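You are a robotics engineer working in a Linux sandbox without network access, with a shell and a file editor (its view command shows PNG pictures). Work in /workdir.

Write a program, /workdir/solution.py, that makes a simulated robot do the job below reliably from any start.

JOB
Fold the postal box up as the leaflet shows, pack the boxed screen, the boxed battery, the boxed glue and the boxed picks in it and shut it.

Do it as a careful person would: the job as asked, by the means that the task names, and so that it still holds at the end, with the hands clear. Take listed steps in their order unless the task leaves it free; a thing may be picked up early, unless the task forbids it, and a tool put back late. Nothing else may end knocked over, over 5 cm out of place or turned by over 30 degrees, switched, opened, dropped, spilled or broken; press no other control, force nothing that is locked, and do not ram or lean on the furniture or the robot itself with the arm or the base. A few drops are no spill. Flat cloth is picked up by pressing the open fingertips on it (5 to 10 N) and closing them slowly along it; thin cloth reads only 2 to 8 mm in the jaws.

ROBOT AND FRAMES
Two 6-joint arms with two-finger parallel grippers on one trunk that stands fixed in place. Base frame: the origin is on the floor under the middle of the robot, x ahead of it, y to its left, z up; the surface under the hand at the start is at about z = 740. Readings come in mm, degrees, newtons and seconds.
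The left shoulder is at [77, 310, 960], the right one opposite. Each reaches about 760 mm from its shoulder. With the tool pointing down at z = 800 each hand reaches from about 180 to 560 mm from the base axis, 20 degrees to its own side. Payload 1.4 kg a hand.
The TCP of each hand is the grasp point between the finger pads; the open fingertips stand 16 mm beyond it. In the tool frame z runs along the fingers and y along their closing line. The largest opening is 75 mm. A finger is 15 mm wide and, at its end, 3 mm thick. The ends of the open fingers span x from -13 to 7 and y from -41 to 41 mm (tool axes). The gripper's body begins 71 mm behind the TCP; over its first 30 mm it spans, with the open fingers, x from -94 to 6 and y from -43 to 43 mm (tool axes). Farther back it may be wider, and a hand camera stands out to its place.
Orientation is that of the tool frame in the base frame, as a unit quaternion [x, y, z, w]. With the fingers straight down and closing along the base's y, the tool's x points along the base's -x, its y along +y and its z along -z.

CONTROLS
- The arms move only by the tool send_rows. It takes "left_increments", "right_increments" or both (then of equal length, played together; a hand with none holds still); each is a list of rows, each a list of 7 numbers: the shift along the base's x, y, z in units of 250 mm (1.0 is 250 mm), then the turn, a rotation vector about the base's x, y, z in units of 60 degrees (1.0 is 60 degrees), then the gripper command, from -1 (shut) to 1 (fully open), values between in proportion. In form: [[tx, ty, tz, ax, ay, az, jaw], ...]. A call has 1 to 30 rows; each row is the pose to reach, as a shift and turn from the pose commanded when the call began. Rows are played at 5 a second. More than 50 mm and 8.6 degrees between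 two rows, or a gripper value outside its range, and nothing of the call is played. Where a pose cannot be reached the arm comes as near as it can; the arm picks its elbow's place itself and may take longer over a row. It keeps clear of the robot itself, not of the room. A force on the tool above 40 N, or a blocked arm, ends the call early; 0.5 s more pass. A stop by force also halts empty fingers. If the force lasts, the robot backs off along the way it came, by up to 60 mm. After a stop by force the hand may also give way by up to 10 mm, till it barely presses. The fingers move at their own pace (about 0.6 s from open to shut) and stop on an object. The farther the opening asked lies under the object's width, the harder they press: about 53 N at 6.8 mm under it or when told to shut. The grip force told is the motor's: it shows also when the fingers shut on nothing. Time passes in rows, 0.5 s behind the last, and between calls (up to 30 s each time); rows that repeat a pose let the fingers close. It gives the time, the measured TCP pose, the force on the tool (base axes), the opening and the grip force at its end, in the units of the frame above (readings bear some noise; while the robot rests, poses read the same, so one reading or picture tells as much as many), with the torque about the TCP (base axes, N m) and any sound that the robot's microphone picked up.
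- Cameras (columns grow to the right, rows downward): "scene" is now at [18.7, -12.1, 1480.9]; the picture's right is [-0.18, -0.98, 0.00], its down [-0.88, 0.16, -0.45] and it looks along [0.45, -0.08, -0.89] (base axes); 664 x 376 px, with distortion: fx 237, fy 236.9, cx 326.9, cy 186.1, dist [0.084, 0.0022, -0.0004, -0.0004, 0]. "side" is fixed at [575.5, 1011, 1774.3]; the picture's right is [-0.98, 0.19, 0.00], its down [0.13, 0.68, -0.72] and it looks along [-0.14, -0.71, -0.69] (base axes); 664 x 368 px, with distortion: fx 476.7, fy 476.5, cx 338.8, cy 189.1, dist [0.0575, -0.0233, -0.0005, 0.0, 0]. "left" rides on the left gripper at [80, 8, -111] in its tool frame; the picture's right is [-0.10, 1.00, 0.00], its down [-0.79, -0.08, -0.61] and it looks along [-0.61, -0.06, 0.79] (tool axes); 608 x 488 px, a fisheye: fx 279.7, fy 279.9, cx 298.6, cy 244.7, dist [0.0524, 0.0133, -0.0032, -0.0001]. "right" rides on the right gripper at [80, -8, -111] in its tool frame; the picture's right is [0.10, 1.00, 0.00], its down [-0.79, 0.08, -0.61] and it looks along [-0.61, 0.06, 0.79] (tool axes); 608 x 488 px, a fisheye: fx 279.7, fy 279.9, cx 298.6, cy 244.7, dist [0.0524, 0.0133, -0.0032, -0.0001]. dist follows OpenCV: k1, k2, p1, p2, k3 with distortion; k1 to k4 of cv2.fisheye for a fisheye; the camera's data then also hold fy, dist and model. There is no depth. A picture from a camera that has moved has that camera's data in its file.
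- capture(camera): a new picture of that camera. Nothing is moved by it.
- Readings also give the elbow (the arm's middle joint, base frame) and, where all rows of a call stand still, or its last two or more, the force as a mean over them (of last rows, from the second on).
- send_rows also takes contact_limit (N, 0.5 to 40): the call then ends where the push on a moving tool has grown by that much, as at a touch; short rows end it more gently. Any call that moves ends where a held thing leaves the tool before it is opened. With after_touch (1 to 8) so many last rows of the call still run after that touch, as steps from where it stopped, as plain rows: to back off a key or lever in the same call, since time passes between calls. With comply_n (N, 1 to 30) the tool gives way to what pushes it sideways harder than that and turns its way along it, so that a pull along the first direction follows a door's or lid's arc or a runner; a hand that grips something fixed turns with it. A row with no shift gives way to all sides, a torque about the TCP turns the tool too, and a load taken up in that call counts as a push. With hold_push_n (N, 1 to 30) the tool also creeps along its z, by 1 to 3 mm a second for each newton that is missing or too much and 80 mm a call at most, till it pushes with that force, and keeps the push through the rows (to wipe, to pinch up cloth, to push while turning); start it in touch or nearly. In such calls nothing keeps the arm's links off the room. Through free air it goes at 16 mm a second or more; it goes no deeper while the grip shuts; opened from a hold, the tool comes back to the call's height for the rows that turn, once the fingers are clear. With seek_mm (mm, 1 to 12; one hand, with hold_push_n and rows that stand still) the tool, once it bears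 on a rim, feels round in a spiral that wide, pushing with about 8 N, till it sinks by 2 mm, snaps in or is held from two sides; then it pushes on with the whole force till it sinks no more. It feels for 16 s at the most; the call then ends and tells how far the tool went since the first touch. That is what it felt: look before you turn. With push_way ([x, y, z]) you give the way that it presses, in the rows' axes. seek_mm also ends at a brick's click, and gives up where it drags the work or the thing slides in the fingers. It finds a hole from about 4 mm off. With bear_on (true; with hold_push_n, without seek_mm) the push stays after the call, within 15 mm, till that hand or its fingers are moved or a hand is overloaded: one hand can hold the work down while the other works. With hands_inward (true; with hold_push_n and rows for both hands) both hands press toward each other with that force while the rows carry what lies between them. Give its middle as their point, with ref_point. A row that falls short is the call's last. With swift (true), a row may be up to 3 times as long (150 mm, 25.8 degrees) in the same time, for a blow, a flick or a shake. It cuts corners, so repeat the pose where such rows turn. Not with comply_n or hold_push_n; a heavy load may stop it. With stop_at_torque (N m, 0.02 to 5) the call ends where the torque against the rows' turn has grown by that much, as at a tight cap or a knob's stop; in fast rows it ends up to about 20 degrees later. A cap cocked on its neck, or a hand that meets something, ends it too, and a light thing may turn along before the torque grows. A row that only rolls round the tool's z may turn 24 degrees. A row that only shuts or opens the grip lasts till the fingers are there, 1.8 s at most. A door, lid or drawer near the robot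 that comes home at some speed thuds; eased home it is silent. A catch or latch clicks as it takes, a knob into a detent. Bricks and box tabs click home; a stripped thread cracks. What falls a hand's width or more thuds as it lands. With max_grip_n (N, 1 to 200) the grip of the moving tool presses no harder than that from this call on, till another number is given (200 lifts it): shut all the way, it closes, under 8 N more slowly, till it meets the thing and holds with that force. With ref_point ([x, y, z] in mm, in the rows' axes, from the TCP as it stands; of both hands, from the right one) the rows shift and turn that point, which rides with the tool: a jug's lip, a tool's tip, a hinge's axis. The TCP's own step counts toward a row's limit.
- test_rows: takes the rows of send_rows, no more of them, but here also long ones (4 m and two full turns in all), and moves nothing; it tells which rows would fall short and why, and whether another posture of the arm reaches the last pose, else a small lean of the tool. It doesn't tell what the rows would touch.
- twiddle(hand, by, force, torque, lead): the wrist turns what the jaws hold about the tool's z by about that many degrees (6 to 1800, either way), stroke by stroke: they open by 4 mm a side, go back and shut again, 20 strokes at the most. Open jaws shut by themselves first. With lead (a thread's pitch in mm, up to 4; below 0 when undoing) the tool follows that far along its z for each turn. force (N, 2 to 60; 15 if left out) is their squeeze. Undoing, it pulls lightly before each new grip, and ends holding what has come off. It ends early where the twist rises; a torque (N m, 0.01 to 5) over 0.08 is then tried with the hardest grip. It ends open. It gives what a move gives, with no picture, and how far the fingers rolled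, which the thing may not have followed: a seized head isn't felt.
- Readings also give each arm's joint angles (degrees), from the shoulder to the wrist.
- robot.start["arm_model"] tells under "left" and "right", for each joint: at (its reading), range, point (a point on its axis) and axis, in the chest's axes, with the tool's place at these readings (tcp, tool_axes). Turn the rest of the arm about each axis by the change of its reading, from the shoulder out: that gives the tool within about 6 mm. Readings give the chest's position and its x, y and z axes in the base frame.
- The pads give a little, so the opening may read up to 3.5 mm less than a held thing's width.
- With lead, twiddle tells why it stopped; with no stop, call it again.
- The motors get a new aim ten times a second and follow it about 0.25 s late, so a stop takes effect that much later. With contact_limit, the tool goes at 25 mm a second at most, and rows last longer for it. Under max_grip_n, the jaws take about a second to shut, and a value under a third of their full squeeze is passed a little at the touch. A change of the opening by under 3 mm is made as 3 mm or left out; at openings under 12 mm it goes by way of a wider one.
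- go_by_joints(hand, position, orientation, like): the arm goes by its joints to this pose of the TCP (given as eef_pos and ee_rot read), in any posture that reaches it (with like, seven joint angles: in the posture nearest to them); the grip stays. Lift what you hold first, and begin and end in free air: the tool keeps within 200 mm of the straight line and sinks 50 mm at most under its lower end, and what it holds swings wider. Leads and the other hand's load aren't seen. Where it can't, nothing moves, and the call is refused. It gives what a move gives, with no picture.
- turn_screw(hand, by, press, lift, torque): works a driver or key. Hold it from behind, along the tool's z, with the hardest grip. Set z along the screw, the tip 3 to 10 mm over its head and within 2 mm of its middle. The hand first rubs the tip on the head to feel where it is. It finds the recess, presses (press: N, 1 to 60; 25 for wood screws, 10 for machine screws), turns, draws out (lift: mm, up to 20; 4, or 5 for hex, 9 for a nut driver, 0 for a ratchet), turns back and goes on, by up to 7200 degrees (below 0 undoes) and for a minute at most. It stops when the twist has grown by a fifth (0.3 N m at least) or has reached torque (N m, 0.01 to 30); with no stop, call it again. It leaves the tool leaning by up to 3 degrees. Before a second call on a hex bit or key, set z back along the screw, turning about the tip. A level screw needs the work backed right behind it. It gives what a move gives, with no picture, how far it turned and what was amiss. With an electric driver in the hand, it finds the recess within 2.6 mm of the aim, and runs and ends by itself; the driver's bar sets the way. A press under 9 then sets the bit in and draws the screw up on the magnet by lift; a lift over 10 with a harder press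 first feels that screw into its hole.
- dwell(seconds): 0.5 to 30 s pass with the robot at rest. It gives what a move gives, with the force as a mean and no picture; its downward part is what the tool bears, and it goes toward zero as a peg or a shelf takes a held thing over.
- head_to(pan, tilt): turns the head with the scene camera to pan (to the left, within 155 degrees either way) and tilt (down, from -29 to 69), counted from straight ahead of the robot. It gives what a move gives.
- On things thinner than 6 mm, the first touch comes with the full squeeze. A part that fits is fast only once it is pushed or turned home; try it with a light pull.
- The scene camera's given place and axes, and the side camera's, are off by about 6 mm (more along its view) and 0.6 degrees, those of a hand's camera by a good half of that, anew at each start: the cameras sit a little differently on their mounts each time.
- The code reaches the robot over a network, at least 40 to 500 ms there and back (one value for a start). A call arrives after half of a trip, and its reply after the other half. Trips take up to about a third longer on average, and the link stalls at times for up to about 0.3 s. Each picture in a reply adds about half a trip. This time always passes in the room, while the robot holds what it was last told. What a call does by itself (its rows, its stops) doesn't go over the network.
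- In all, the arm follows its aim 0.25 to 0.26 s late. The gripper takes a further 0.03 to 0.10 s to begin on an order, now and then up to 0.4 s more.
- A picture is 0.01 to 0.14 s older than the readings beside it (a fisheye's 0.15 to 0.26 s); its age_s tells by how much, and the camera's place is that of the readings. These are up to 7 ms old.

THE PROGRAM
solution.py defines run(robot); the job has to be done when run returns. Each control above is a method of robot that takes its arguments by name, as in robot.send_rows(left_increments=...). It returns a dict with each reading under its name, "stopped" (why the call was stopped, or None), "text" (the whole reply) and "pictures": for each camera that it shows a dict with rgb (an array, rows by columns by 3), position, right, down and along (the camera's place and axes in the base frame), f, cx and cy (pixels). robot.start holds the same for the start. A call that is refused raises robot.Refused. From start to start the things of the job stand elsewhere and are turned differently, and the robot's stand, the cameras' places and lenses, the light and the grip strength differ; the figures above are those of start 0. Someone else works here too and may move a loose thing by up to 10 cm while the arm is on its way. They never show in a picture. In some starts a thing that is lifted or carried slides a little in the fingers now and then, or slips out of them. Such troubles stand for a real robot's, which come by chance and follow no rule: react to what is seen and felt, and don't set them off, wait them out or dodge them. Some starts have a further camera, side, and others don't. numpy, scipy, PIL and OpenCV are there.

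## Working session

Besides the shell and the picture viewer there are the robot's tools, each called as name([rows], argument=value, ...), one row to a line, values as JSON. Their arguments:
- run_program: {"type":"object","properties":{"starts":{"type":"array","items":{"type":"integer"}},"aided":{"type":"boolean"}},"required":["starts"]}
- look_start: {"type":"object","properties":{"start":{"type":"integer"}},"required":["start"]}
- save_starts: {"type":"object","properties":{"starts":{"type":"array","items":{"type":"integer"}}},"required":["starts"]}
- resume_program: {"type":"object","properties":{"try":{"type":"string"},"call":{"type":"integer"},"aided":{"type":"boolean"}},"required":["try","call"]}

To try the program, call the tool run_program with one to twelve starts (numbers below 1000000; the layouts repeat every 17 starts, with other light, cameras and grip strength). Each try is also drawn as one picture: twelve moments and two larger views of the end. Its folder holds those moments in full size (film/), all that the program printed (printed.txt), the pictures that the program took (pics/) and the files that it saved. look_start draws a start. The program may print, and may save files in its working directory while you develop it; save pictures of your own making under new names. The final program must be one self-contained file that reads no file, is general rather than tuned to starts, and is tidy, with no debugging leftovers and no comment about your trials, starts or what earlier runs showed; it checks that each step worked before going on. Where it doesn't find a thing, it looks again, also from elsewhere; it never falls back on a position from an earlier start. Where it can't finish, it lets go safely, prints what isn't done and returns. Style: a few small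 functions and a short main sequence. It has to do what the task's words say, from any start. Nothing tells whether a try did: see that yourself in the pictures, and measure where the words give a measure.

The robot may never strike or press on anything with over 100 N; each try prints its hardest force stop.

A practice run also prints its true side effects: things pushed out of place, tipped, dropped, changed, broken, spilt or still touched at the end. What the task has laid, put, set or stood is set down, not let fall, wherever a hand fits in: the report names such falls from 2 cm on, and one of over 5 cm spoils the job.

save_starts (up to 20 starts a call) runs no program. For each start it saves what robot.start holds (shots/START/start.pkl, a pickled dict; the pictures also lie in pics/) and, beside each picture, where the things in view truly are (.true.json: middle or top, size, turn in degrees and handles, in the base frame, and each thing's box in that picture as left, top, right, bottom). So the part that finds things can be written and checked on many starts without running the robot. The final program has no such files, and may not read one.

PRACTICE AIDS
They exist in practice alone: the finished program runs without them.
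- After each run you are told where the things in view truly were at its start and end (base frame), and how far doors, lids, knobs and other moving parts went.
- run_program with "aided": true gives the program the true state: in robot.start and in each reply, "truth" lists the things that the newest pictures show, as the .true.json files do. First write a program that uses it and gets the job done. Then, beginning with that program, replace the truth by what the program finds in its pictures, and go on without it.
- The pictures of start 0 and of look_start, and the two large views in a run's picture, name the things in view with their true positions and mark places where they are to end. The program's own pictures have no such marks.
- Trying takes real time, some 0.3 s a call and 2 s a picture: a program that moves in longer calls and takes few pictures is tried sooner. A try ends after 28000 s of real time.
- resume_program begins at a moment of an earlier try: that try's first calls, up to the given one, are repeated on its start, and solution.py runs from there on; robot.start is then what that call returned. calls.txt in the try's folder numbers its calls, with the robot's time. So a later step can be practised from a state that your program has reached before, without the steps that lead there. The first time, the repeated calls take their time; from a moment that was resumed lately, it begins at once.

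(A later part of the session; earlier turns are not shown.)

```bash
cd /workdir/dev && cat p_arm.py p_pack.py p_main.py
```

```text
# ---------------------------------------------------------------- the arms

TIP = vec(0, 0, 16)
WRIST = vec(-44, 0, -166.3)
NEAREST = vec(229, -np.inf, -np.inf)


class Halt(Exception):
    """The job can't go on."""


class Slipped(Halt):
    """What the hand held is gone."""


class Arm:
    """One arm. Its poses are those of the fingertips, with the arm's estimated errors taken out."""
    # joint zeros (6), give under the arm's weight (4), camera shift (3) and turn (3), base shift (3) and tilt (2)
    PRIOR = np.r_[np.zeros(6), 0.05, 0.05, 0.5, 0.58, np.zeros(10), -1]
    SPREAD = np.r_[[2.0] * 6, 0.02, 0.02, 0.15, 0.15, [3.0] * 3, [0.35] * 3, [6.0] * 3, 1, 1]
    STIFFNESS = vec(200, 320, 250, 15, 15, 10)

    def __init__(self, start, hand):
        self.hand, self.side = hand, 1 if hand == 'left' else -1
        self.chain = Chain(start, hand)
        self.errors = self.PRIOR.copy()
        self.opening = 75.0
        self.read(start)
        self.aim, self.adrift = self.motors, False

    def read(self, reply):
        h = self.hand
        self.motors = np.array(reply[h + '_eef_pos']), Rotation.from_quat(reply[h + '_ee_rot']).as_matrix()
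        self.joints = np.array(reply[h + '_joint angles'])[Chain.JOINTS]
        self.force = np.array(reply[h + '_contact_force'])
        self.width = reply[h + '_width']

    def weight_torques(self, q):
        p, R, points, axes = self.chain.forward(q)
        wrist = p + R @ WRIST
        masses = [(1, (points[1] + points[2]) / 2, 1.4), (2, (points[2] + points[3]) / 2, 1.0),
                  (3, (points[3] + wrist) / 2, 0.45), (4, wrist + 20 * R[:, 2], 0.4), (5, wrist + 80 * R[:, 2], 0.7)]
        lever = [sum(m * (c - points[j]) for k, c, m in masses if k >= j) for j in range(6)]
        return (np.cross(lever, -0.00981 * Z) * axes).sum(1)

    def joint_errors(self, q, errors):
        return errors[:6] + np.r_[0, errors[6:10], 0] * self.weight_torques(q)

    def mounting(self, errors):
        """How the arm's base truly stands: a turn and a shift."""
        T, base = rot([errors[19], errors[20], 0]), self.chain.points[0]
        return T, base - T @ base + errors[16:19]

    def true_pose(self, motors, q, errors=None):
        errors = self.errors if errors is None else errors
        p0, R0 = self.chain.forward(q)[:2]
        p1, R1 = self.chain.forward(q + self.joint_errors(q, errors))[:2]
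        R, (T, t) = R1 @ R0.T @ motors[1], self.mounting(errors)
        return T @ (motors[0] + p1 - p0 + R @ TIP) + t, T @ R

    @property
    def pose(self):
        return self.true_pose(self.motors, self.joints)

    @property
    def goal(self):
        """The pose last asked for."""
        q = self.chain.inverse(*self.aim)
        return self.true_pose(self.aim, self.joints if q is None else q)

    def joints_for(self, p, R):
        T, t = self.mounting(self.errors)
        q = self.chain.inverse(T.T @ (p - R @ TIP - t), T.T @ R)
        return None if q is None else q - self.joint_errors(q, self.errors)

    def margin(self, p, R):
        """Degrees that the pose leaves to the nearest joint limit or a straight elbow; negative if out of reach."""
        q, (low, high) = self.joints_for(p, R), self.chain.limits.T
        return -99.0 if q is None else min(*(q - low), *(high - q), 0.35 * (q[2] - 22))

    def bearing(self, p):
        return angle(*(p - self.chain.points[0])[1::-1])

    def eased(self, p, R):
        """The turn R, leaned away from the arm's base as little as it takes to leave the joints some room."""
        axis = unit(np.cross(p - self.chain.points[0], Z))
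        return max((rot(axis * lean) @ R for lean in range(0, 58, 3)), key=lambda Q: min(self.margin(p, Q), 7))

    def motor_pose(self, p, R):
        if self.margin(p, R) < 0.3:
            raise Halt(f'the {self.hand} hand cannot reach {np.round(p)}')
        p, R = self.chain.forward(self.joints_for(p, R))[:2]
        return np.maximum(p, NEAREST), R

    def pressing(self, p, R, force, at=None):
        """The pose to ask for so that the soft joints press with a force at a pose."""
        at = p if at is None else at
        q = self.chain.inverse(*self.motor_pose(p, R))
        points, axes = self.chain.forward(q)[2:]
        give = np.degrees(1 / self.STIFFNESS) + np.r_[0, self.errors[6:10], 0]
        q = q + give * (np.cross((at - points) / 1000, force) * axes).sum(1)
        return self.true_pose(self.chain.forward(q)[:2], q)

    def rows(self, poses):
        rows, (p0, R0) = [], self.aim
        for p, R, opening in poses:
            p, R = self.motor_pose(p, R)
            rows.append([float(v) for v in np.r_[(p - p0) / 250, rotvec(R @ R0.T) / 60, np.clip(opening / 37.5 - 1, -1, 1)]])
        return rows


def blend(a, b, t):
    return a[0] + (b[0] - a[0]) * t, rot(rotvec(b[1] @ a[1].T) * t) @ a[1]


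def spaced(ways, step):
    """The arms' ways in even steps that keep pace with each other."""
    tracks = {arm: [] for arm in ways}
    at = {arm: (*arm.goal, arm.opening) for arm in ways}
    for k in range(max(map(len, ways.values()))):
        to = {arm: (*way[min(k, len(way) - 1)], at[arm][2]) for arm, way in ways.items()}
        turns = {a: np.linalg.norm(rotvec(to[a][1] @ at[a][1].T)) for a in ways}
        n = max(max(np.linalg.norm(to[a][0] - at[a][0]) / step, turns[a] / min(7.5, step)) for a in ways)
        for t in np.linspace(0, 1, max(1, int(np.ceil(n))) + 1)[1:]:
            for arm in ways:
                tracks[arm].append((*blend(at[arm], to[arm], t), at[arm][2] + (to[arm][2] - at[arm][2]) * t))
        at = to
    return tracks


class Rig:
    """Both arms and the cameras."""

    def __init__(self, robot):
        self.robot = robot
        self.left, self.right = self.arms = [Arm(robot.start, h) for h in HANDS]
        self.scene_errors, self.clicks = np.zeros(6), 0

    def take(self, reply):
        self.clicks += str(reply.get('heard')).count('click')
        for arm in self.arms:
            arm.read(reply)
        return reply

    def move(self, ways, step=35.0, rest=0, carrying=False, **options):
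        """Lead each arm in ways through its list of (place, turn[, opening]); return why it stopped early, if so."""
        while True:
            goals = {arm: [arm.goal] for arm in self.arms}
            tracks = {arm: t + t[-1:] * rest for arm, t in spaced(ways, step).items()}
            total = len(tracks[next(iter(ways))])
            size = int(np.ceil(total / np.ceil(total / 30)))
            for k in range(0, total, size):
                stopped = self.play({arm: t[k:k + size] for arm, t in tracks.items()}, options)
                if stopped:
                    break
            if not stopped or carrying or 'left the tool' not in stopped:
                return stopped
            row = min(k + int(re.search(r'\d+', stopped)[0]), total - 1)
            ways, rest = goals | {arm: t[row:] for arm, t in tracks.items()}, 0

    def follow(self, ways, **options):
        stopped = self.move(ways, **options)
        if stopped:
            raise (Slipped if 'left the tool' in stopped else Halt)(stopped)

    def travel(self, arm, to, height=110, exact=True, **options):
        """Up from where the hand is, across and down to a pose; the hand turns the way its joints allow."""
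        ends = [(vec(p[0], p[1], max(p[2], TABLE + height)), R) for p, R in (arm.pose, to[:2])]
        first, last = ((p, arm.eased(p, R)) for p, R in ends)
        q = [arm.chain.inverse(*arm.motor_pose(*pose)) for pose in (first, last)]
        between = [(blend(first, last, t)[0], arm.chain.forward(q[0] + (q[1] - q[0]) * t)[1]) for t in (1 / 3, 2 / 3)]
        across = [(p, arm.eased(p, R)) for p, R in between] if np.abs(q[1] - q[0]).max() > 50 else []
        way = [(*first, arm.opening), *across, (*last, *to[2:])]
        self.follow({arm: way + [to] * exact}, **options)

    def play(self, tracks, options):
        rows = {arm.hand + '_increments': arm.rows(t) for arm, t in tracks.items()}
        reply = self.take(self.robot.send_rows(**rows, **options))
        short = any('out of reach' in key for key in reply)
        for arm in self.arms:
            if arm in tracks:
                arm.opening = tracks[arm][-1][2]
            if reply['stopped'] or short:
                arm.aim, arm.adrift = arm.motors, True
            elif arm in tracks:
                arm.aim = arm.motor_pose(*tracks[arm][-1][:2])
        if short:
            raise Halt('an arm is in the way of the robot itself')
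        return reply['stopped']

    def anchor(self, arm):
        """After a stop the pose that the robot holds as commanded is only roughly known: set it anew, in free air."""
        if arm.adrift:
            p, R = arm.aim
            self.take(self.robot.go_by_joints(hand=arm.hand, position=p.tolist(), like=np.insert(arm.joints, 2, 0).tolist(),
                                              orientation=Rotation.from_matrix(R).as_quat().tolist()))
            arm.adrift = False

    def look(self, arm=None):
        name = arm.hand if arm else 'scene'
        return View(self.robot.capture(camera=name)['pictures'][name], self, arm)


# ---------------------------------------------------------------- the cameras

class View:
    """A picture with its camera's place."""

    def __init__(self, picture, rig, arm):
        self.data, self.rgb, self.arm = picture, picture['rgb'], arm
        self.given = np.array(picture['position']), np.array([picture[k] for k in ('right', 'down', 'along')]).T
        if arm:
            self.motors, self.joints, self.width = arm.motors, arm.joints, arm.width
        self.place, self.axes = self.camera(arm.errors if arm else rig.scene_errors)

    def camera(self, errors):
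        place, axes = self.given
        if not self.arm:
            return place + errors[:3], rot(errors[3:]) @ axes
        p0, R0 = self.motors
        p, R = self.arm.true_pose(self.motors, self.joints, errors)
        return p + R @ (R0.T @ (place - p0) - TIP + errors[10:13]), R @ rot(errors[13:16]) @ R0.T @ axes

    def project(self, points, camera=None):
        place, axes = camera or (self.place, self.axes)
        x, y, z = np.moveaxis((points - place) @ axes, -1, 0)
        c, k = self.data, self.data['dist']
        if c['model'] == 'fisheye':
            r = np.hypot(x, y) + 1e-9
            t = np.arctan2(r, z)
            s = t * np.polyval([k[3], k[2], k[1], k[0], 1], t * t) / r
            u, v = x * s, y * s
        else:
            x, y = x / z, y / z
            r2 = x * x + y * y
            s = np.polyval([k[4], k[1], k[0], 1], r2)
            u = x * s + 2 * k[2] * x * y + k[3] * (r2 + 2 * x * x)
            v = y * s + 2 * k[3] * x * y + k[2] * (r2 + 2 * y * y)
        return np.stack([c['cx'] + c['f'] * u, c['cy'] + c['fy'] * v], -1)

    def blue(self):
        """The blue channel, in which card stands out most, with the robot's dark hands blanked out."""
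        rgb = self.rgb.astype(np.float32)
        blue = cv2.GaussianBlur(rgb[..., 2], (0, 0), 0.7)
        light = cv2.GaussianBlur(rgb.max(2), (0, 0), 1.5)
        dark = cv2.morphologyEx((light < 0.42 * np.percentile(light, 90)).astype(np.uint8), cv2.MORPH_OPEN, np.ones((7, 7)))
        blue[cv2.dilate(dark, np.ones((9, 9))) > 0] = np.nan
        return blue

    def sample(self, image, points):
        uv = self.project(points).astype(np.float32)
        return cv2.remap(image, uv[..., 0], uv[..., 1], cv2.INTER_LINEAR)

    def from_above(self, x, y, z):
        """The picture laid onto the level plane z, with rows along x and columns along y."""
        return self.sample(self.rgb, np.stack(np.broadcast_arrays(x[:, None], y[None], z), -1)).astype(np.float32)


# ---------------------------------------------------------------- moving things

def slide(rig, paths, press):
    """Draw something flat over the table under the shut fingertips; paths holds each arm's points and its turn."""
    poses = {arm: [(p - low_corner(Q), Q) for p in points for Q in [arm.eased(p, R)]] for arm, (points, R) in paths.items()}
    pull = {arm: 0.55 * press * d / max(np.linalg.norm(d), 5) for arm, (points, _) in paths.items() for d in [points[-1] - points[0]]}
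    for arm, ((p, R), *_) in poses.items():
        rig.travel(arm, (p + 15 * Z, R, 0), 80, max_grip_n=40, rest=2)
    rig.follow({arm: [way[0], arm.pressing(*way[0], -press * Z)] for arm, way in poses.items()}, step=8)
    for first in (1, -1, -1):
        rig.follow({arm: [arm.pressing(*pose, pull[arm] - press * Z) for pose in way[first:]] for arm, way in poses.items()}, step=12)
        lag = {arm: (way[-1][0] - arm.pose[0]) * [1, 1, 0] for arm, way in poses.items()}
        log(f'[{rig.robot.n}] slide', *[f'{arm.hand} way {(way[-1][0] - way[0][0])[:2]} lag {way[-1][0] - arm.pose[0]} F {arm.force}' for arm, way in poses.items()])
        if np.abs(list(lag.values())).max() < 3:
            break
        pull = {arm: pull[arm] + 0.2 * lag[arm].clip(-10, 10) for arm in poses}
    ends = {arm: (way[-1][0] - lag[arm], way[-1][1]) for arm, way in poses.items()}
    rig.follow({arm: [arm.pressing(p, R, -press * Z), (p, R), (p + 20 * Z, R)] for arm, (p, R) in ends.items()}, step=8)


def patch(item, spot, room=True):
    """The rectangle that an item takes up, with or without room for the fingers."""
    return tuple(spot[:2]), (item.size[0] + 12 * room, item.size[1] + 28 * room), spot[3]


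def swept(blanks):
    """The rectangles that the blank passes over on its way through spots, and that the hands need at the last."""
    sizes = [(305, 515)] * (len(blanks) - 2) + [(350, 550), (150, 710)]
    return [(tuple(placed(70 * Y, b)[:2]), size, b[2]) for b, size in zip([*blanks[1:], blanks[-1]], sizes)]


def overlaps(rectangle, others):
    return any(cv2.rotatedRectangleIntersection(rectangle, other)[0] for other in others)


def peer(rig, arm, p, distance, height):
    """Bring a hand's camera to look at a point."""
    heading = arm.bearing(p)
    poses = [(p - R @ vec(30, 0, distance), R) for R in (tool(heading, lean, heading) for lean in range(0, 61, 4))]
    rig.travel(arm, (*max(poses, key=lambda pose: min(arm.margin(*pose), 12)), 75), height, rest=3)


def grips(arm, item, spots):
    """Hand poses that hold an item the same way at each of its spots, or None."""
    for lean in (0, 6, 12, 18, 24, -6, -12, -18):
        poses = []
        for s in spots:
            turns = [tool(h, lean, h) for h in (s[3], s[3] + 180)]
            options = [(s[:3] + (item.size[2] - 11) * Z - low_corner(R) * Z, R) for R in turns]
            poses.append(max(options, key=lambda o: min(arm.margin(*o), arm.margin(o[0] + 55 * Z, o[1]))))
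        if all(arm.margin(p + z * Z, R) > 6 for p, R in poses for z in (0, 55)):
            return poses


class Packer:
    """Finds the items, keeps them out of the way and puts them into the box."""

    def __init__(self, job):
        self.job, self.rig, self.spots = job, job.rig, {}

    def arm_for(self, item):
        return self.rig.left if self.spots[item][1] > 0 else self.rig.right

    def others(self, item):
        return [patch(other, spot) for other, spot in self.spots.items() if other is not item]

    def scan(self, wanted):
        """Look over the table from above till the wanted items are found."""
        wanted = list(wanted)
        for arm in self.rig.arms:
            for x, y in ((380, 380), (620, 380), (450, 560), (300, 500), (560, 220), (340, 150), (420, 0)):
                if not any(item.hand == arm.hand for item in wanted):
                    break
                near = vec(x, y * arm.side, TABLE)
                peer(self.rig, arm, near, 250, self.job.headroom)
                view = self.rig.look(arm)
                for item in list(wanted):
                    miss, spot = find_item(view, item, near, 300, 1.5)
                    report_item(self, 'scan', item, miss, spot)
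                    if miss < 3:
                        self.spots[item] = spot
                        wanted.remove(item)
        if wanted:
            raise Halt(f'the boxed {wanted[0].name} is not to be found')

    def sight(self, arm, item):
        """Look for an item from where the hand is, else from farther off; return how far it is from where it was."""
        near = self.spots[item]
        miss, spot = find_item(self.rig.look(arm), item, near, 190)
        report_item(self, 'close', item, miss, spot)
        if miss < 2.5:
            self.spots[item] = spot
            return np.linalg.norm((spot - near)[:2]) + abs(wrap(2 * (spot[3] - near[3]))) / 2
        self.scan([item])
        return np.inf

    def draw_near(self, arm, item):
        """Slide an item that lies too far off toward the arm, past the others."""
        peer(self.rig, arm, self.spots[item][:3], 130, 70)
        if self.sight(arm, item) > 40:
            return
        spot, base = self.spots[item], arm.chain.points[0] * [1, 1, 0] + TABLE * Z
        taken = self.others(item) + [(tuple(self.job.box.at(70 * Y)[:2]), (260, 540), self.job.box.turn)]

        def cost(goal):
            path = np.linspace(spot, np.r_[goal, spot[3]], 12)
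            return np.linalg.norm(goal - spot[:3]) + 100 * sum(overlaps(patch(item, s), taken) for s in path)

        goal = min((base + r * vec(cos(a), arm.side * sin(a), 0) for a in range(-6, 36, 3) for r in (450, 470, 490)), key=cost)
        on_top = item.size[2] * Z - 4 * unit(goal - spot[:3])
        slide(self.rig, {arm: (np.linspace(spot[:3], goal, 6) + on_top, tool(arm.bearing(goal) + 80 * arm.side))}, 7)
        self.spots[item] = np.r_[goal, spot[3]]

    def pick(self, arm, item, goal):
        """Grip an item so that it can be set down at goal; return the hand's poses here and there."""
        opening = min(item.size[1] + 24, 75)
        for _ in range(8):
            poses = grips(arm, item, [self.spots[item], goal])
            if not poses:
                self.draw_near(arm, item)
                continue
            self.rig.travel(arm, (poses[0][0] + 45 * Z, poses[0][1], opening), 60, rest=2)
            poses = self.sight(arm, item) < 25 and grips(arm, item, [self.spots[item], goal])
            if not poses:
                continue
            p, R = poses[0]
            self.rig.travel(arm, (p + 22 * Z, R), 0)
            self.rig.follow({arm: [(p, R)]}, step=8, rest=1)
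            self.rig.follow({arm: [(p, R, 0)]}, rest=6, max_grip_n=14)
            log(f'[{self.rig.robot.n}] grip {item.name} w {arm.width} err', arm.pose[0] - p, 'lean', angle(np.hypot(*R[:2, 2]), -R[2, 2]).round())
            if -5 < arm.width - item.size[1] < 2.5:
                return poses
            self.let_go(arm, opening)
        raise Halt(f'the boxed {item.name} cannot be gripped')

    def let_go(self, arm, opening):
        p, R = arm.pose
        self.rig.follow({arm: [(p, R, opening)] * 4 + [(p + 25 * Z, R), (p + 55 * Z, R)]}, step=10)

    def put(self, arm, item, p, R):
        self.rig.follow({arm: [(p + 25 * Z, R)]}, step=15, carrying=True)
        self.rig.follow({arm: [(p, R), arm.pressing(p, R, -2 * Z)]}, step=6, rest=1, carrying=True)
        log(f'[{self.rig.robot.n}] put {item.name} w {arm.width} err', arm.pose[0] - p, arm.force)
        self.let_go(arm, item.size[1] + 6)

    def free_spot(self, arm, item, taken):
        """A place out of the way, and as near the robot as may be, so that it leaves room for the next item."""
        for turn, x, y in itertools.product((0, 90), range(300, 600, 15), range(300, 525, 15)):
            spot = vec(x + item.size[turn // 90] / 2, y * arm.side, TABLE, turn)
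            if not overlaps(patch(item, spot), taken + self.others(item)) and grips(arm, item, [spot]):
                return spot
        raise Halt(f'there is no room for the boxed {item.name}')

    @contextlib.contextmanager
    def carrying(self, arm, item, goal):
        """Pick an item up for the way to goal and look for it afterward; put it back if the way is barred."""
        (p, R), there = self.pick(arm, item, goal)
        try:
            yield there
        except Slipped as trouble:
            log('slipped', trouble)
            self.spots[item] = np.r_[arm.pose[0][:2], TABLE, 0]
            self.let_go(arm, 75)
        except Halt:
            self.rig.travel(arm, (p + 28 * Z, R), self.job.headroom, carrying=True)
            self.put(arm, item, p, R)
            raise
        self.sight(arm, item)

    def make_room(self, taken):
        """Set aside the items that lie within the rectangles taken; return whether there were any."""
        self.scan([item for item in ITEMS if item not in self.spots])
        for moves in range(12):
            in_way = [item for item, spot in self.spots.items() if overlaps(patch(item, spot, False), taken)]
            if not in_way:
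                return moves > 0
            item = min(in_way, key=lambda item: self.spots[item][0])
            arm = self.arm_for(item)
            goal = self.free_spot(arm, item, taken)
            self.job.clear(self.job.other(arm))
            with self.carrying(arm, item, goal) as (p, R):
                self.rig.travel(arm, (p + 28 * Z, R), 38, carrying=True)
                self.put(arm, item, p, R)
                self.spots[item] = goal
        raise Halt('there is no room to fold the postal box')

    def centre(self):
        """Slide the box with both hands to where they reach all of it; return whether anything had to be moved."""
        job, moved, slack, before = self.job, False, 4, 0
        for _ in range(7):
            spot, ends = job.box.spot, {job.front: -45, job.back: 265}
            off = vec(*(job.home - spot)[:2], wrap(job.home[2] - spot[2]))
            moved |= self.make_room(swept(np.linspace(spot, spot + off, 5)))
            shifts = np.array([placed(v * Y, job.home) - placed(v * Y, spot) for v in ends.values()])
            if (np.abs(shifts[:, :2]) <= ((7, 15), (15, 15))).all():
                return moved
            slack, before = max(slack + 2 * np.sign((shifts * before).sum()), 0), shifts
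            gain, paths, moved = 1.05 + slack / np.linalg.norm(shifts, axis=1).max(), {}, True
            for arm, v in ends.items():
                u = np.clip(345 - job.box.at(v * Y)[0], -55, 55)
                points = [placed(vec(-u * job.box.side, v, CARD), s) for s in np.linspace(spot, spot + gain * off, 5)]
                paths[arm] = np.array(points), tool(0, 22, -90 * arm.side)
                job.clear(arm)
            log('centre from', spot, 'off', off, 'shifts', shifts[:, :2].ravel())
            slide(self.rig, paths, 9)
            job.box = job.box.changed(off * [1, 1, 0], Z * off[2])
            job.look(job.front, -60)
        raise Halt('the postal box cannot be slid within reach')

    def place_for(self, item):
        u, v, turn = item.place
        return np.r_[self.job.box.at((u, v, CARD)), self.job.box.turn + turn]

    def is_packed(self, item):
        off = self.spots[item] - self.place_for(item)
        return np.linalg.norm(off[:2]) < 12 and abs(wrap(2 * off[3])) < 20

    def pack(self, item):
        job, arm = self.job, self.arm_for(item)
        job.clear(job.other(arm))
        if arm is job.back:
            job.park(arm)
        with self.carrying(arm, item, self.place_for(item)) as (p, R):
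            self.rig.travel(arm, (p + 75 * Z, arm.eased(p + 75 * Z, R)), job.headroom if arm is job.back else 75, rest=2, carrying=True)
            view = job.see(arm)
            if not view:
                raise Halt('the postal box is not where it was')
            miss, spot = find_item(view, item, arm.pose[0] - (item.size[2] - 11) * Z)
            report_item(self, f'held at {arm.pose[0]}', item, miss, spot)
            spot = spot if miss < 2.5 else np.r_[arm.pose[0], angle(R[1, 0], R[0, 0])]
            goal = self.place_for(item)
            T = rot(Z * wrap(2 * (goal[3] - spot[3])) / 2)
            p, R = np.r_[(goal[:3] + T @ (arm.pose[0] - spot[:3]))[:2], p[2]], T @ R
            self.rig.follow({arm: [(p + 60 * Z, R)]}, step=15, carrying=True)
            self.put(arm, item, p, R)
            self.spots[item] = goal

    def is_shut(self):
        """Whether the lid hides all items and lies level."""
        job = self.job
        job.hover(job.front, -90)
        view = self.rig.look(job.front)
        log('hidden?', [round(find_item(view, item, self.spots[item])[0], 1) for item in ITEMS])
        if any(find_item(view, item, self.spots[item])[0] < 3 for item in ITEMS):
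            job.box.angles['flap'] = min(job.box.angles['flap'], 55)
            job.lid_slope()
            return False
        angles = job.look(job.front, -90, shapes({'back': [88], 'lid': range(60, 99, 2), 'flap': [85]}))
        return angles['back'] + angles['lid'] > 176


# ---------------------------------------------------------------- the job

def plan(job, packer):
    """The steps in their order: what each is, how to tell that it is done, how to try it, and what to do before."""
    given, centre, nothing = functools.partial, packer.centre, lambda: False
    fold = lambda name: (f'fold the {name}', given(job.is_folded, name), given(job.fold, name), centre)
    turn = lambda ear: (f'turn the {ear}s in', given(job.ears_are_in, ear), given(job.turn_ears, ear), centre)
    pack = lambda item: (f'pack the boxed {item.name}', given(packer.is_packed, item), given(packer.pack, item), nothing)
    return [fold('far side'), fold('near side'), turn('front ear'), turn('back ear'),
            ('raise the front wall', job.front_is_up, job.raise_front, centre),
            ('lock the front wall', job.front_is_locked, job.lock_front, centre),
            ('raise the back wall', job.back_is_up, job.raise_back, centre),
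            ('lay the lid back', lambda: job.lid_slope() < 18, job.lay_back, nothing),
            fold('far wing'), fold('near wing'), fold('flap'),
            ('lift the lid', job.back_is_up, job.raise_back, centre),
            *map(pack, ITEMS), ('shut the lid', packer.is_shut, job.shut, nothing)]


def perform(job, done, attempt, prepare, tries=5):
    """Try a step until it is seen to be done."""
    trouble = 'it does not come out right'
    for k in range(tries + 1):
        try:
            if done() or prepare() and done():
                return
            if k < tries:
                attempt()
        except Halt as halt:
            trouble = halt
            log('HALT', halt, [f'{f.name}:{f.lineno}' for f in traceback.extract_tb(halt.__traceback__)[1:5]])
            job.back_off()
            job.find()
    raise Halt(trouble)
```

```bash
cd /workdir/dev && cat p_blank.py p_box.py p_see.py p_item.py
```

```text
# ---------------------------------------------------------------- finding the blank

CARD = 3.0
# half of the flat blank's outline in its own frame: x across, y toward the lid, origin in the floor's middle
OUTLINE = np.array([
    (0, -182.5), (37, -182.5), (37, -185.5), (69, -185.5), (69, -182.5), (96, -182.5), (99.2, -129), (101, -129),
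    (103, -138), (138, -138), (147.7, -119), (148.2, -79), (150, -79), (150, 78), (148.2, 78), (148.2, 115.5),
    (138.4, 134), (103, 134), (99, 135.5), (110, 140), (120.7, 150.2), (130, 164.5), (138.1, 182), (138.1, 262),
    (99, 276.8), (97, 283), (93.6, 283), (81.3, 324), (0, 324)])


def placed(points, spot):
    """Points of the box's frame in the base frame; spot is the floor's x, y and turn."""
    return points @ rot(Z * spot[2]).T + vec(spot[0], spot[1], TABLE)


def outline_samples(step=6.0):
    points, normals = [], []
    for a, b in zip(OUTLINE, OUTLINE[1:]):
        length = np.linalg.norm(b - a)
        t = (b - a) / length
        for d in np.arange(3, length - 2.9, step) if length > 10 else []:
            for s in (1, -1):
                points.append([s * (a[0] + t[0] * d), a[1] + t[1] * d, CARD])
                normals.append([s * t[1], -t[0], 0])
    return np.array(points), np.array(normals)


def edge_profiles(view, points, normals, tangents, reach, camera=None):
    """The drop in brightness along a line across each edge: the lines' pixels, their ways and the drops."""
    uv = view.project(points, camera)
    along = view.project(points + tangents, camera) - uv
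    n = along[:, ::-1] * [-1, 1] / np.linalg.norm(along, axis=1)[:, None]
    n *= np.sign(((view.project(points + normals, camera) - uv) * n).sum(1))[:, None]
    line = (uv[:, None] + np.arange(-reach - 1, reach + 1.01, 0.5)[:, None] * n[:, None]).astype(np.float32)
    profile = cv2.remap(view.blue, line[..., 0], line[..., 1], cv2.INTER_LINEAR, borderValue=np.nan)
    return line[:, 1:-1], n, (profile[:, :-2] - profile[:, 2:]) / (profile[:, 1:-1] + 30)


def find_edges(*where):
    """Where the card's bright face ends near each outline point: the points found, their pixels and normals."""
    line, n, drop = edge_profiles(*where)
    drop = np.nan_to_num(drop)
    i, k = np.arange(len(n)), drop[:, 1:-1].argmax(1) + 1
    a, b, c = drop[i, k - 1], drop[i, k], drop[i, k + 1]
    ok = (b > 0.03) & (a > 0) & (c > 0) & (b >= a) & (b >= c)
    shift = 0.25 * (a - c) / np.minimum(a - 2 * b + c, -1e-9)
    return ok, (line[i, k] + shift[:, None] * n)[ok], n[ok]


def match_outline(view, spot, reaches):
    """Fit the camera's place to the flat blank at spot; return the outline points seen, their pixels and normals."""
    points, normals = outline_samples()
    world, facing, x = placed(points, spot), normals @ rot(Z * spot[2]).T, np.zeros(6)
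    camera = lambda x: (view.place + x[:3], rot(x[3:]) @ view.axes)
    for reach in reaches:
        ok, uv, n = find_edges(view, world, facing, np.cross(facing, Z), reach, camera(x))
        miss = lambda x: ((view.project(world[ok], camera(x)) - uv) * n).sum(1)
        x = least_squares(lambda x: np.r_[miss(x), x[:3] / 30, x[3:] / 6], x, loss='cauchy', f_scale=reach / 5).x
    good = np.abs(miss(x)) < 1.0
    return points[ok][good], uv[good], n[good]


def fit_spot(view, spot):
    points, uv, n = match_outline(view, spot, (6, 4, 3, 2))
    return least_squares(lambda s: ((view.project(placed(points, s)) - uv) * n).sum(1), spot).x


def find_fingertips(views):
    """Pixels of the two fingertips in pictures that one camera took with its fingers open."""
    grey = np.max([v.rgb.astype(np.float32).mean(2) for v in views], 0)
    found = []
    for u0, v0 in ((226, 210), (372, 210)):
        patch = cv2.resize(grey[v0 - 30:v0 + 25, u0 - 28:u0 + 28], None, fx=4, fy=4, interpolation=cv2.INTER_CUBIC)
        labels = cv2.connectedComponents((patch < np.percentile(patch, [4, 55]).mean()).astype(np.uint8))[1]
        v, u = np.nonzero(labels == np.bincount(labels[-1][labels[-1] > 0], minlength=1).argmax())
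        found.append((u0 - 28.4 + u[v <= v.min() + 8].mean() / 4, v0 - 30.5 + v.min() / 4))
    return np.array(found)


def calibrate(rig, spot, views):
    """Fit the errors of both arms and of the scene camera, and the blank's spot, to pictures of the blank."""
    opened = [[v for v in views if v.arm is arm and v.width > 70] for arm in rig.arms]
    tips = [(vs[0], find_fingertips(vs)) for vs in opened]
    x = prior = np.r_[Arm.PRIOR, Arm.PRIOR, np.zeros(6), spot]
    spread = np.r_[Arm.SPREAD, Arm.SPREAD, [7.0] * 3, [0.6] * 3, 30, 30, 10]
    share = {rig.left: slice(0, 21), rig.right: slice(21, 42), None: slice(42, 48)}
    camera = functools.cache(lambda view, errors: view.camera(np.array(errors)))

    def edge_misses(x, view, points, uv, n):
        return ((view.project(placed(points, x[48:]), camera(view, tuple(x[share[view.arm]]))) - uv) * n).sum(1)

    def misses(x):
        out = [(x - prior) / spread]
        out += [edge_misses(x, *s) * w * np.sqrt((10 if s[0].arm else 60) / len(s[1])) for s, w in zip(seen, trust)]
        for v, uv in tips:
            p, R = v.arm.true_pose(v.motors, v.joints, x[share[v.arm]])
            ends = p + np.array([[5.5, -38.8, 0], [5.5, 38.8, 0]]) @ R.T
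            out.append((v.project(ends, v.camera(x[share[v.arm]])) - uv).ravel() / 0.7)
        return np.concatenate(out)

    for reaches in ((26, 16, 8, 4, 3), (8, 4, 3), (4, 3)):
        seen = [(v, *match_outline(v, x[48:], reaches if v.arm else (5, 3, 2))) for v in views]
        seen = [s for s in seen if len(s[1]) > 50]
        trust = np.ones(len(seen))
        for _ in range(3):
            x = least_squares(misses, x, x_scale=spread, max_nfev=4).x
            scatter = np.array([np.sqrt(np.mean(edge_misses(x, *s) ** 2)) for s in seen])
            trust = 1 / np.sqrt(1 + (scatter / 1.5) ** 4)
        rig.left.errors, rig.right.errors, rig.scene_errors = x[:21], x[21:42], x[42:48]
        for v in views:
            v.place, v.axes = v.camera(x[share[v.arm]])
    return x[48:], scatter


def tool(heading, lean=0.0, toward=0.0):
    """Fingers down with the hand's camera looking along heading, then leaned so that they point toward a heading."""
    return rot(lean * vec(sin(toward), -cos(toward), 0)) @ rot(Z * heading) @ DOWN


def parked(arm):
    return vec(270, 470 * arm.side, 990), tool(20 * arm.side)


def survey(rig, arm, spot):
    """Pictures of the blank by one hand's camera from several postures."""
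    s, views = arm.side, []
    x = np.clip(spot[0] - 30, 330, 400)
    for dx, y, z, heading, lean, toward, opening in (
            (-80, 230, 900, -50, 10, -50, 75), (0, 60, 850, -130, 30, -40, 75), (60, -60, 840, -140, 15, -60, 75),
            (70, -40, 830, -30, 15, -20, 0), (-30, -60, 820, 40, 20, -90, 0), (-30, 70, 820, -10, 12, 170, 0),
            (-110, 60, 830, 0, 20, 0, 0), (90, 170, 840, -110, 20, -110, 75)):
        rig.move({arm: [(vec(x + dx, y * s, z), tool(heading * s, lean, toward * s), opening)]}, rest=2)
        views.append(rig.look(arm))
    rig.move({arm: [(vec(300, 300 * s, 950), tool(0)), parked(arm)]})
    return views


def find_blank(rig):
    """Find the flat blank, and calibrate the arms on it; again if it was moved meanwhile."""
    rig.move({arm: [parked(arm)] for arm in rig.arms})
    for tilt in (60, 54, 66, 60):
        rig.take(rig.robot.head_to(pan=0, tilt=tilt))
        scene = rig.look()
        score, box = search(scene, Box(vec(400, 0, 0)), range(0, 360, 4))
        log('search', score, box.spot)
        if score < 0.4:
            continue
        spot = fit_spot(scene, box.spot)
        views = [scene] + survey(rig, rig.left, spot) + survey(rig, rig.right, spot)
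        scene = rig.look()
        moved = fit_spot(scene, search(scene, box, range(-40, 41, 4))[1].spot) - spot
        log('moved', moved)
        if np.abs(np.r_[moved[:2], 3 * wrap(moved[2])]).max() > 3:
            continue
        spot, scatter = calibrate(rig, spot, views)
        for arm in rig.arms:
            arm.white = card_tint([v for v in views if v.arm is arm], spot)
        log('blank', spot, len(scatter), scatter, (rig.left.white * 100).round(), (rig.right.white * 100).round())
        return spot
    raise Halt('the postal box is not to be found')


# ---------------------------------------------------------------- the box

def panels():
    """Each panel's parent, its outward way, its crease's distance from the floor's middle and its outline, lying flat."""
    whole = lambda half: [(-u, v) for u, v in half[::-1]] + half
    found = {'floor': (None, None, 0, whole([(101.3, -81.3), (101.3, 81.3)])),
             'front': ('floor', -Y, 81.3, whole([(101, -81.3), (101, -129)])),
             'top': ('front', -Y, 129, whole([(99.2, -129), (99, -136)])),
             'inner': ('top', -Y, 136, whole([(99, -136), (96, -182.5)])),
             'back': ('floor', Y, 81.3, whole([(101, 81.3), (101, 130)])),
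             'lid': ('back', Y, 130, whole([(97, 130), (97, 283)])),
             'flap': ('lid', Y, 283, whole([(93.6, 283), (81.3, 324)]))}
    for s, name in ((-1, 'near '), (1, 'far ')):
        own = lambda shape: [(s * u, v) for u, v in shape]
        found[name + 'side'] = 'floor', s * X, 101.3, own([(101.3, -79), (150, -79), (150, 78), (101.3, 78)])
        found[name + 'front ear'] = name + 'side', -Y, 79, own([(103, -79), (103, -138), (138, -138), (147.7, -119), (148.2, -79)])
        found[name + 'back ear'] = name + 'side', Y, 78, own([(103, 78), (103, 134), (138.4, 134), (148.2, 115.5), (148.2, 78)])
        found[name + 'wing'] = 'lid', s * X, 97, own([(97, 135.5), (110, 140), (120.7, 150.2), (130, 164.5), (138.1, 182), (138.1, 262), (97, 277.5)])
    return found


def borders(shape):
    """Starts, ends and outward normals of a convex outline's sides."""
    a = np.c_[shape, np.full(len(shape), CARD / 2)]
    b = np.roll(a, -1, 0)
    n = np.cross(b - a, Z) / np.linalg.norm(b - a, axis=1)[:, None]
    return a, b, n * np.sign(((a - a.mean(0)) * n).sum(1))[:, None]


def rim(name, step=5.0):
    """Points along a flat panel's outline, their outward normals, and whether they lie on a cut edge."""
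    points, normals = [], []
    for a, b, n in zip(*BORDERS[name]):
        length = np.linalg.norm(b - a)
        for d in np.arange(3, length - 2.9, step):
            points.append(a + (b - a) * d / length)
            normals.append(n)
    points, normals = np.array(points), np.array(normals)
    joined = [other for other in PANELS if PANELS[other][0] == name or other == PANELS[name][0]]
    return points, normals, ~np.any([covers(other, points + normals) for other in joined], 0)


def covers(name, points):
    a, _, n = BORDERS[name]
    return (points @ n.T <= (a * n).sum(1)).all(1)


PANELS = panels()
BORDERS = {name: borders(PANELS[name][3]) for name in PANELS}
RIMS = {name: rim(name) for name in PANELS}


class Box:
    """Where the box lies and how it is folded. Its frame has u away from the robot, v toward the lid and z up."""

    def __init__(self, spot):
        self.side = 1 if abs(spot[2]) > 90 else -1
        self.origin = vec(spot[0], spot[1], TABLE)
        self.axes = rot(Z * (spot[2] + 90 * (1 + self.side))) * [1, -self.side, 1]
        self.angles = dict.fromkeys(PANELS, 0.0)

    def at(self, p):
        return self.origin + np.asarray(p, float) @ self.axes.T

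    def pose(self, p, R):
        """A hand's pose in the box's frame as one in the base frame."""
        return self.at(p), self.axes @ R * [1, -self.side, 1]

    def local(self, p):
        return (p - self.origin) @ self.axes

    @property
    def turn(self):
        return angle(self.axes[1, 0], self.axes[0, 0])

    @property
    def spot(self):
        return vec(*self.origin[:2], self.turn + 90 * (1 + self.side))

    def folding(self, name):
        """Turn and shift that take a panel from the flat blank to its place in the box's frame."""
        parent, out, distance, _ = PANELS[name]
        if not parent:
            return np.eye(3), np.zeros(3)
        R, t = self.folding(parent)
        Q, crease = rot(np.cross(out, Z) * self.angles[name]), out * distance + Z * CARD / 2
        return R @ Q, t + R @ (crease - Q @ crease)

    def on(self, name, p):
        R, t = self.folding(name)
        return np.asarray(p, float) @ R.T + t

    def changed(self, shift=(0, 0, 0), turn=(0, 0, 0), angles=()):
        other = copy.copy(self)
        other.origin, other.axes = self.origin + shift, rot(turn) @ self.axes
        other.angles = {**self.angles, **dict(angles)}
        return other

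    def nearest_card(self, eye, points):
        """How far short of each point the line of sight meets card; very negative if it never does."""
        depth = np.full(len(points), -1e6)
        for name in PANELS:
            R, t = self.folding(name)
            e, p = (eye - t) @ R, (points - t) @ R
            s = (CARD / 2 - e[2]) / (p[:, 2] - e[2] + 1e-9)
            hit = covers(name, e + s[:, None] * (p - e)) & (s > 0)
            depth[hit] = np.maximum(depth, (1 - s) * np.linalg.norm(p - e, axis=1))[hit]
        return depth

    def edges(self, eye, names=PANELS):
        """Where a bright face is seen to end: per panel, the flat points, the ways across and the ways along."""
        eye, found = self.local(eye), {}
        for name in names:
            (R, t), (points, normals, cut) = self.folding(name), RIMS[name]
            rays = (eye - t) @ R - points
            rays /= np.linalg.norm(rays, axis=1)[:, None]
            facing = np.sign(rays[:, 2:]) * Z
            face = points + facing * CARD / 2
            probes = np.vstack([face - 2 * normals, face + 3 * normals, face + 9 * normals]) @ R.T + t
            inside, close, farther = self.nearest_card(eye, probes).reshape(3, -1)
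            brown = cut & ((rays * normals).sum(1) > 0.3) & (close < -2)
            on_table = (np.maximum(close, farther) < -1e5) & (np.abs(rays[:, 2]) > 0.2)
            seen = (brown | on_table) & (inside < 1)
            if seen.any():
                found[name] = np.stack([face, np.where(brown[:, None], -facing, normals), np.cross(normals, Z)])[:, seen]
        return found

    def placed(self, edges):
        """Edges in the base frame."""
        parts = [np.empty((3, 0, 3))]
        for name, flat in edges.items():
            R, t = self.folding(name)
            parts.append(flat @ R.T + [[t], [0 * t], [0 * t]])
        points, across, along = np.concatenate(parts, 1) @ self.axes.T
        return self.origin + points, across, along


# ---------------------------------------------------------------- seeing the box

def card_map(view, x, y):
    """The table from above: 1 where it is bright and bluer than the wood, else 0."""
    top = view.from_above(x, y, TABLE + CARD) + 1
    near = top[(x > 300) & (x < 600)].reshape(-1, 3)
    warmth = near[:, 0] / near[:, 2] * (near[:, 1] > np.median(near[:, 1]) * 0.7)
    wood = np.median(near[warmth > np.percentile(warmth, 60)], 0)
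    tint = np.log(top[..., 2] / top[..., 0]) - np.log(wood[2] / wood[0])
    return (np.clip((tint - 0.1) / 0.15, 0, 1) * (top[..., 2] > wood[2])).astype(np.float32)


def search(view, box, turns, res=4.0):
    """How well the box's shape matches the scene at best, and the box shifted and turned to that place."""
    x, y = np.arange(-60, 900, res), np.arange(-640, 640, res)
    card, best = card_map(view, x, y), (-1, box)
    for turn in turns:
        turned, inside = box.changed(turn=Z * turn), np.zeros((151, 151), np.uint8)
        middle = turned.at(70 * Y)
        for name in PANELS:
            rays = turned.at(turned.on(name, BORDERS[name][0])) - view.place
            shape = view.place + rays * (TABLE + CARD - view.place[2]) / rays[:, 2:] - middle
            cv2.fillConvexPoly(inside, np.round(shape[:, 1::-1] / res + 75).astype(np.int32), 1)
        rim = cv2.dilate(inside, np.ones((9, 9))) - inside
        score = cv2.matchTemplate(card, (inside / inside.sum() - rim / rim.sum()).astype(np.float32), cv2.TM_CCORR)
        i, j = np.unravel_index(score.argmax(), score.shape)
        if score[i, j] > best[0]:
            best = score[i, j], turned.changed(vec(x[i + 75], y[j + 75], TABLE) - middle)
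    return best


def register(view, box, loose=(), reaches=(12, 7, 4, 3)):
    """Fit the box's pose and its loose creases to a picture; return the box and the share of its edges that fit."""
    spread = np.r_[8, 8, 1.2, 0.3, 0.3, 3, [12] * len(loose)]
    moved = lambda x: box.changed(x[:3], x[3:6], {name: box.angles[name] + a for name, a in zip(loose, x[6:])})
    x = np.zeros(len(spread))
    for reach in reaches:
        edges = moved(x).edges(view.place)
        ok, uv, n = find_edges(view, *moved(x).placed(edges), reach)
        if ok.sum() < 20:
            return box, 0.0
        miss = lambda x: ((view.project(moved(x).placed(edges)[0][ok]) - uv) * n).sum(1)
        soft = lambda d, scale: np.sign(d) * scale * np.sqrt(np.log1p((d / scale) ** 2))
        x = least_squares(lambda x: np.r_[soft(miss(x), reach / 4) * 0.3, x / spread], x, x_scale=spread, max_nfev=6).x
    in_sight = np.isfinite(edge_profiles(view, *moved(x).placed(edges), 1)[2]).all(1)
    return moved(x), (np.abs(miss(x)) < 1.5).sum() / max(in_sight.sum(), 40)


def shapes(ranges):
    """Every combination of angles; ranges gives them for each crease, or for a tuple of creases that bend alike."""
    groups = [(names,) if isinstance(names, str) else names for names in ranges]
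    return [{name: a for names, a in zip(groups, angles) for name in names} for angles in itertools.product(*ranges.values())]


def best_shape(view, box, choices):
    """Of some choices of angles, the one whose edges show best; those near the box's own are preferred."""
    carried = set(choices[0])
    for name in PANELS:
        if PANELS[name][0] in carried:
            carried.add(name)

    def score(angles):
        bent = box.changed(angles=angles)
        edges = bent.edges(view.place, sorted(carried))
        drop = edge_profiles(view, *bent.placed(edges), 1)[2] if edges else np.empty((0, 1))
        drop = drop[np.isfinite(drop).all(1)].max(1)
        surprise = max(abs(a - box.angles[name]) for name, a in angles.items())
        return np.clip(drop / 0.1, 0, 1).sum() / (len(drop) + 8) - min(0.003 * surprise, 0.1)

    return max(choices, key=score)


def perceive(view, box, choices):
    """The box as a picture shows it, with the best of each list of choices, and the share of its edges that fit."""
    box = register(view, box)[0]
    for some in choices:
        box = box.changed(angles=best_shape(view, box, some))
    return register(view, box, [name for name in PANELS if box.angles[name]], (5, 3, 3))


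# ---------------------------------------------------------------- seeing the four small boxes

# length, width and height; colour against the card's; place in the postal box as u, v and turn
Item = collections.namedtuple('Item', 'name hand size tint place')
ITEMS = (Item('screen', 'left', (132, 59, 18), (0.5, -0.38), (22, 38, 0)),
         Item('battery', 'left', (82, 52, 18), (-0.17, -0.04), (48, -27, 0)),
         Item('glue', 'right', (100, 24, 20), (0.17, -1.0), (-68, 5, 90)),
         Item('picks', 'right', (62, 45, 17), (-0.33, 0.4), (-24.5, -30, 90)))
OTHER_TINTS = ((0, 0.03), (0.11, -0.22), (0.2, -0.42))


def radius(item):
    return np.hypot(*item.size[:2]) / 2


def corners(item, spot):
    """An item's corners when it lies at spot, which holds its foot's x, y and z and its turn."""
    signs = np.array([(a, b, c) for c in (0, 1) for a in (-0.5, 0.5) for b in (-0.5, 0.5)])
    return signs * item.size @ rot(Z * spot[3]).T + spot[:3]


def tints(view):
    logs = np.log(cv2.GaussianBlur(view.rgb.astype(np.float32), (0, 0), 1.0) + 1)
    return logs[..., ::2] - logs[..., 1:2]


def card_tint(views, spot):
    """The colour in which one camera shows the flat blank."""
    grid = placed(np.stack(np.broadcast_arrays(np.arange(-80, 80, 8.)[:, None], np.arange(-60, 260, 8.), CARD), -1), spot)
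    seen = [v.sample(tints(v), grid)[(v.sample(v.blue, grid) > 60) & (v.sample(v.rgb, grid).max(2) < 245)] for v in views]
    return np.median(np.concatenate(seen), 0)


def item_mask(view, item):
    tint = tints(view) - view.arm.white
    known = np.array([item.tint, *OTHER_TINTS, *(other.tint for other in ITEMS if other is not item)], np.float32)
    mask = np.linalg.norm(tint[:, :, None] - known, axis=3).argmin(2) == 0
    green = view.rgb[..., 1]
    mask &= (green > 12) & (green < np.percentile(green, 85) * (0.55 if item.name == 'battery' else 9))
    mask = cv2.morphologyEx(mask.astype(np.float32), cv2.MORPH_OPEN, np.ones((2, 2)))
    return cv2.morphologyEx(mask, cv2.MORPH_CLOSE, np.ones((5, 5)))


def find_item(view, item, near, half=130, res=0.7):
    """The best match for an item that rests at near's height: how many mm its outline is off, and its spot."""
    x, y = (c + np.arange(-half, half, res) for c in near[:2])
    top, eye = near[2] + item.size[2], view.place
    mask = view.sample(item_mask(view, item), np.stack(np.broadcast_arrays(x[:, None], y, top), -1)) > 0.5
    ways = np.stack([cos(np.arange(0, 360, 10)), sin(np.arange(0, 360, 10))])
    best = (np.inf, None)
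    for contour in cv2.findContours(mask.astype(np.uint8), cv2.RETR_EXTERNAL, cv2.CHAIN_APPROX_SIMPLE)[0]:
        hull = (cv2.convexHull(contour)[:, 0, ::-1] * res + [x[0], y[0]]).astype(np.float32)
        if not 0.5 < cv2.contourArea(hull) / item.size[0] / item.size[1] < 2.5:
            continue

        def misses(s):
            c = corners(item, vec(s[0], s[1], near[2], s[2])) - eye
            c[:4, 2] += s[4]
            outline = (eye + c * (top - eye[2]) / c[:, 2:])[:, :2]
            return np.r_[(outline @ ways).max(0) + s[3] - (hull @ ways).max(0), s[3], s[4] / 15]

        middle, sides, turn = cv2.minAreaRect(hull)
        first = [*middle, turn + 90 * (sides[0] < sides[1]), 0, 5]
        fit = least_squares(misses, first, loss='soft_l1', bounds=([-np.inf] * 4 + [0], [np.inf] * 4 + [item.size[2]]))
        miss = np.sqrt(np.mean(fit.fun ** 2))
        if miss < best[0]:
            best = miss, vec(*fit.x[:2], near[2], fit.x[2])
    return best
```

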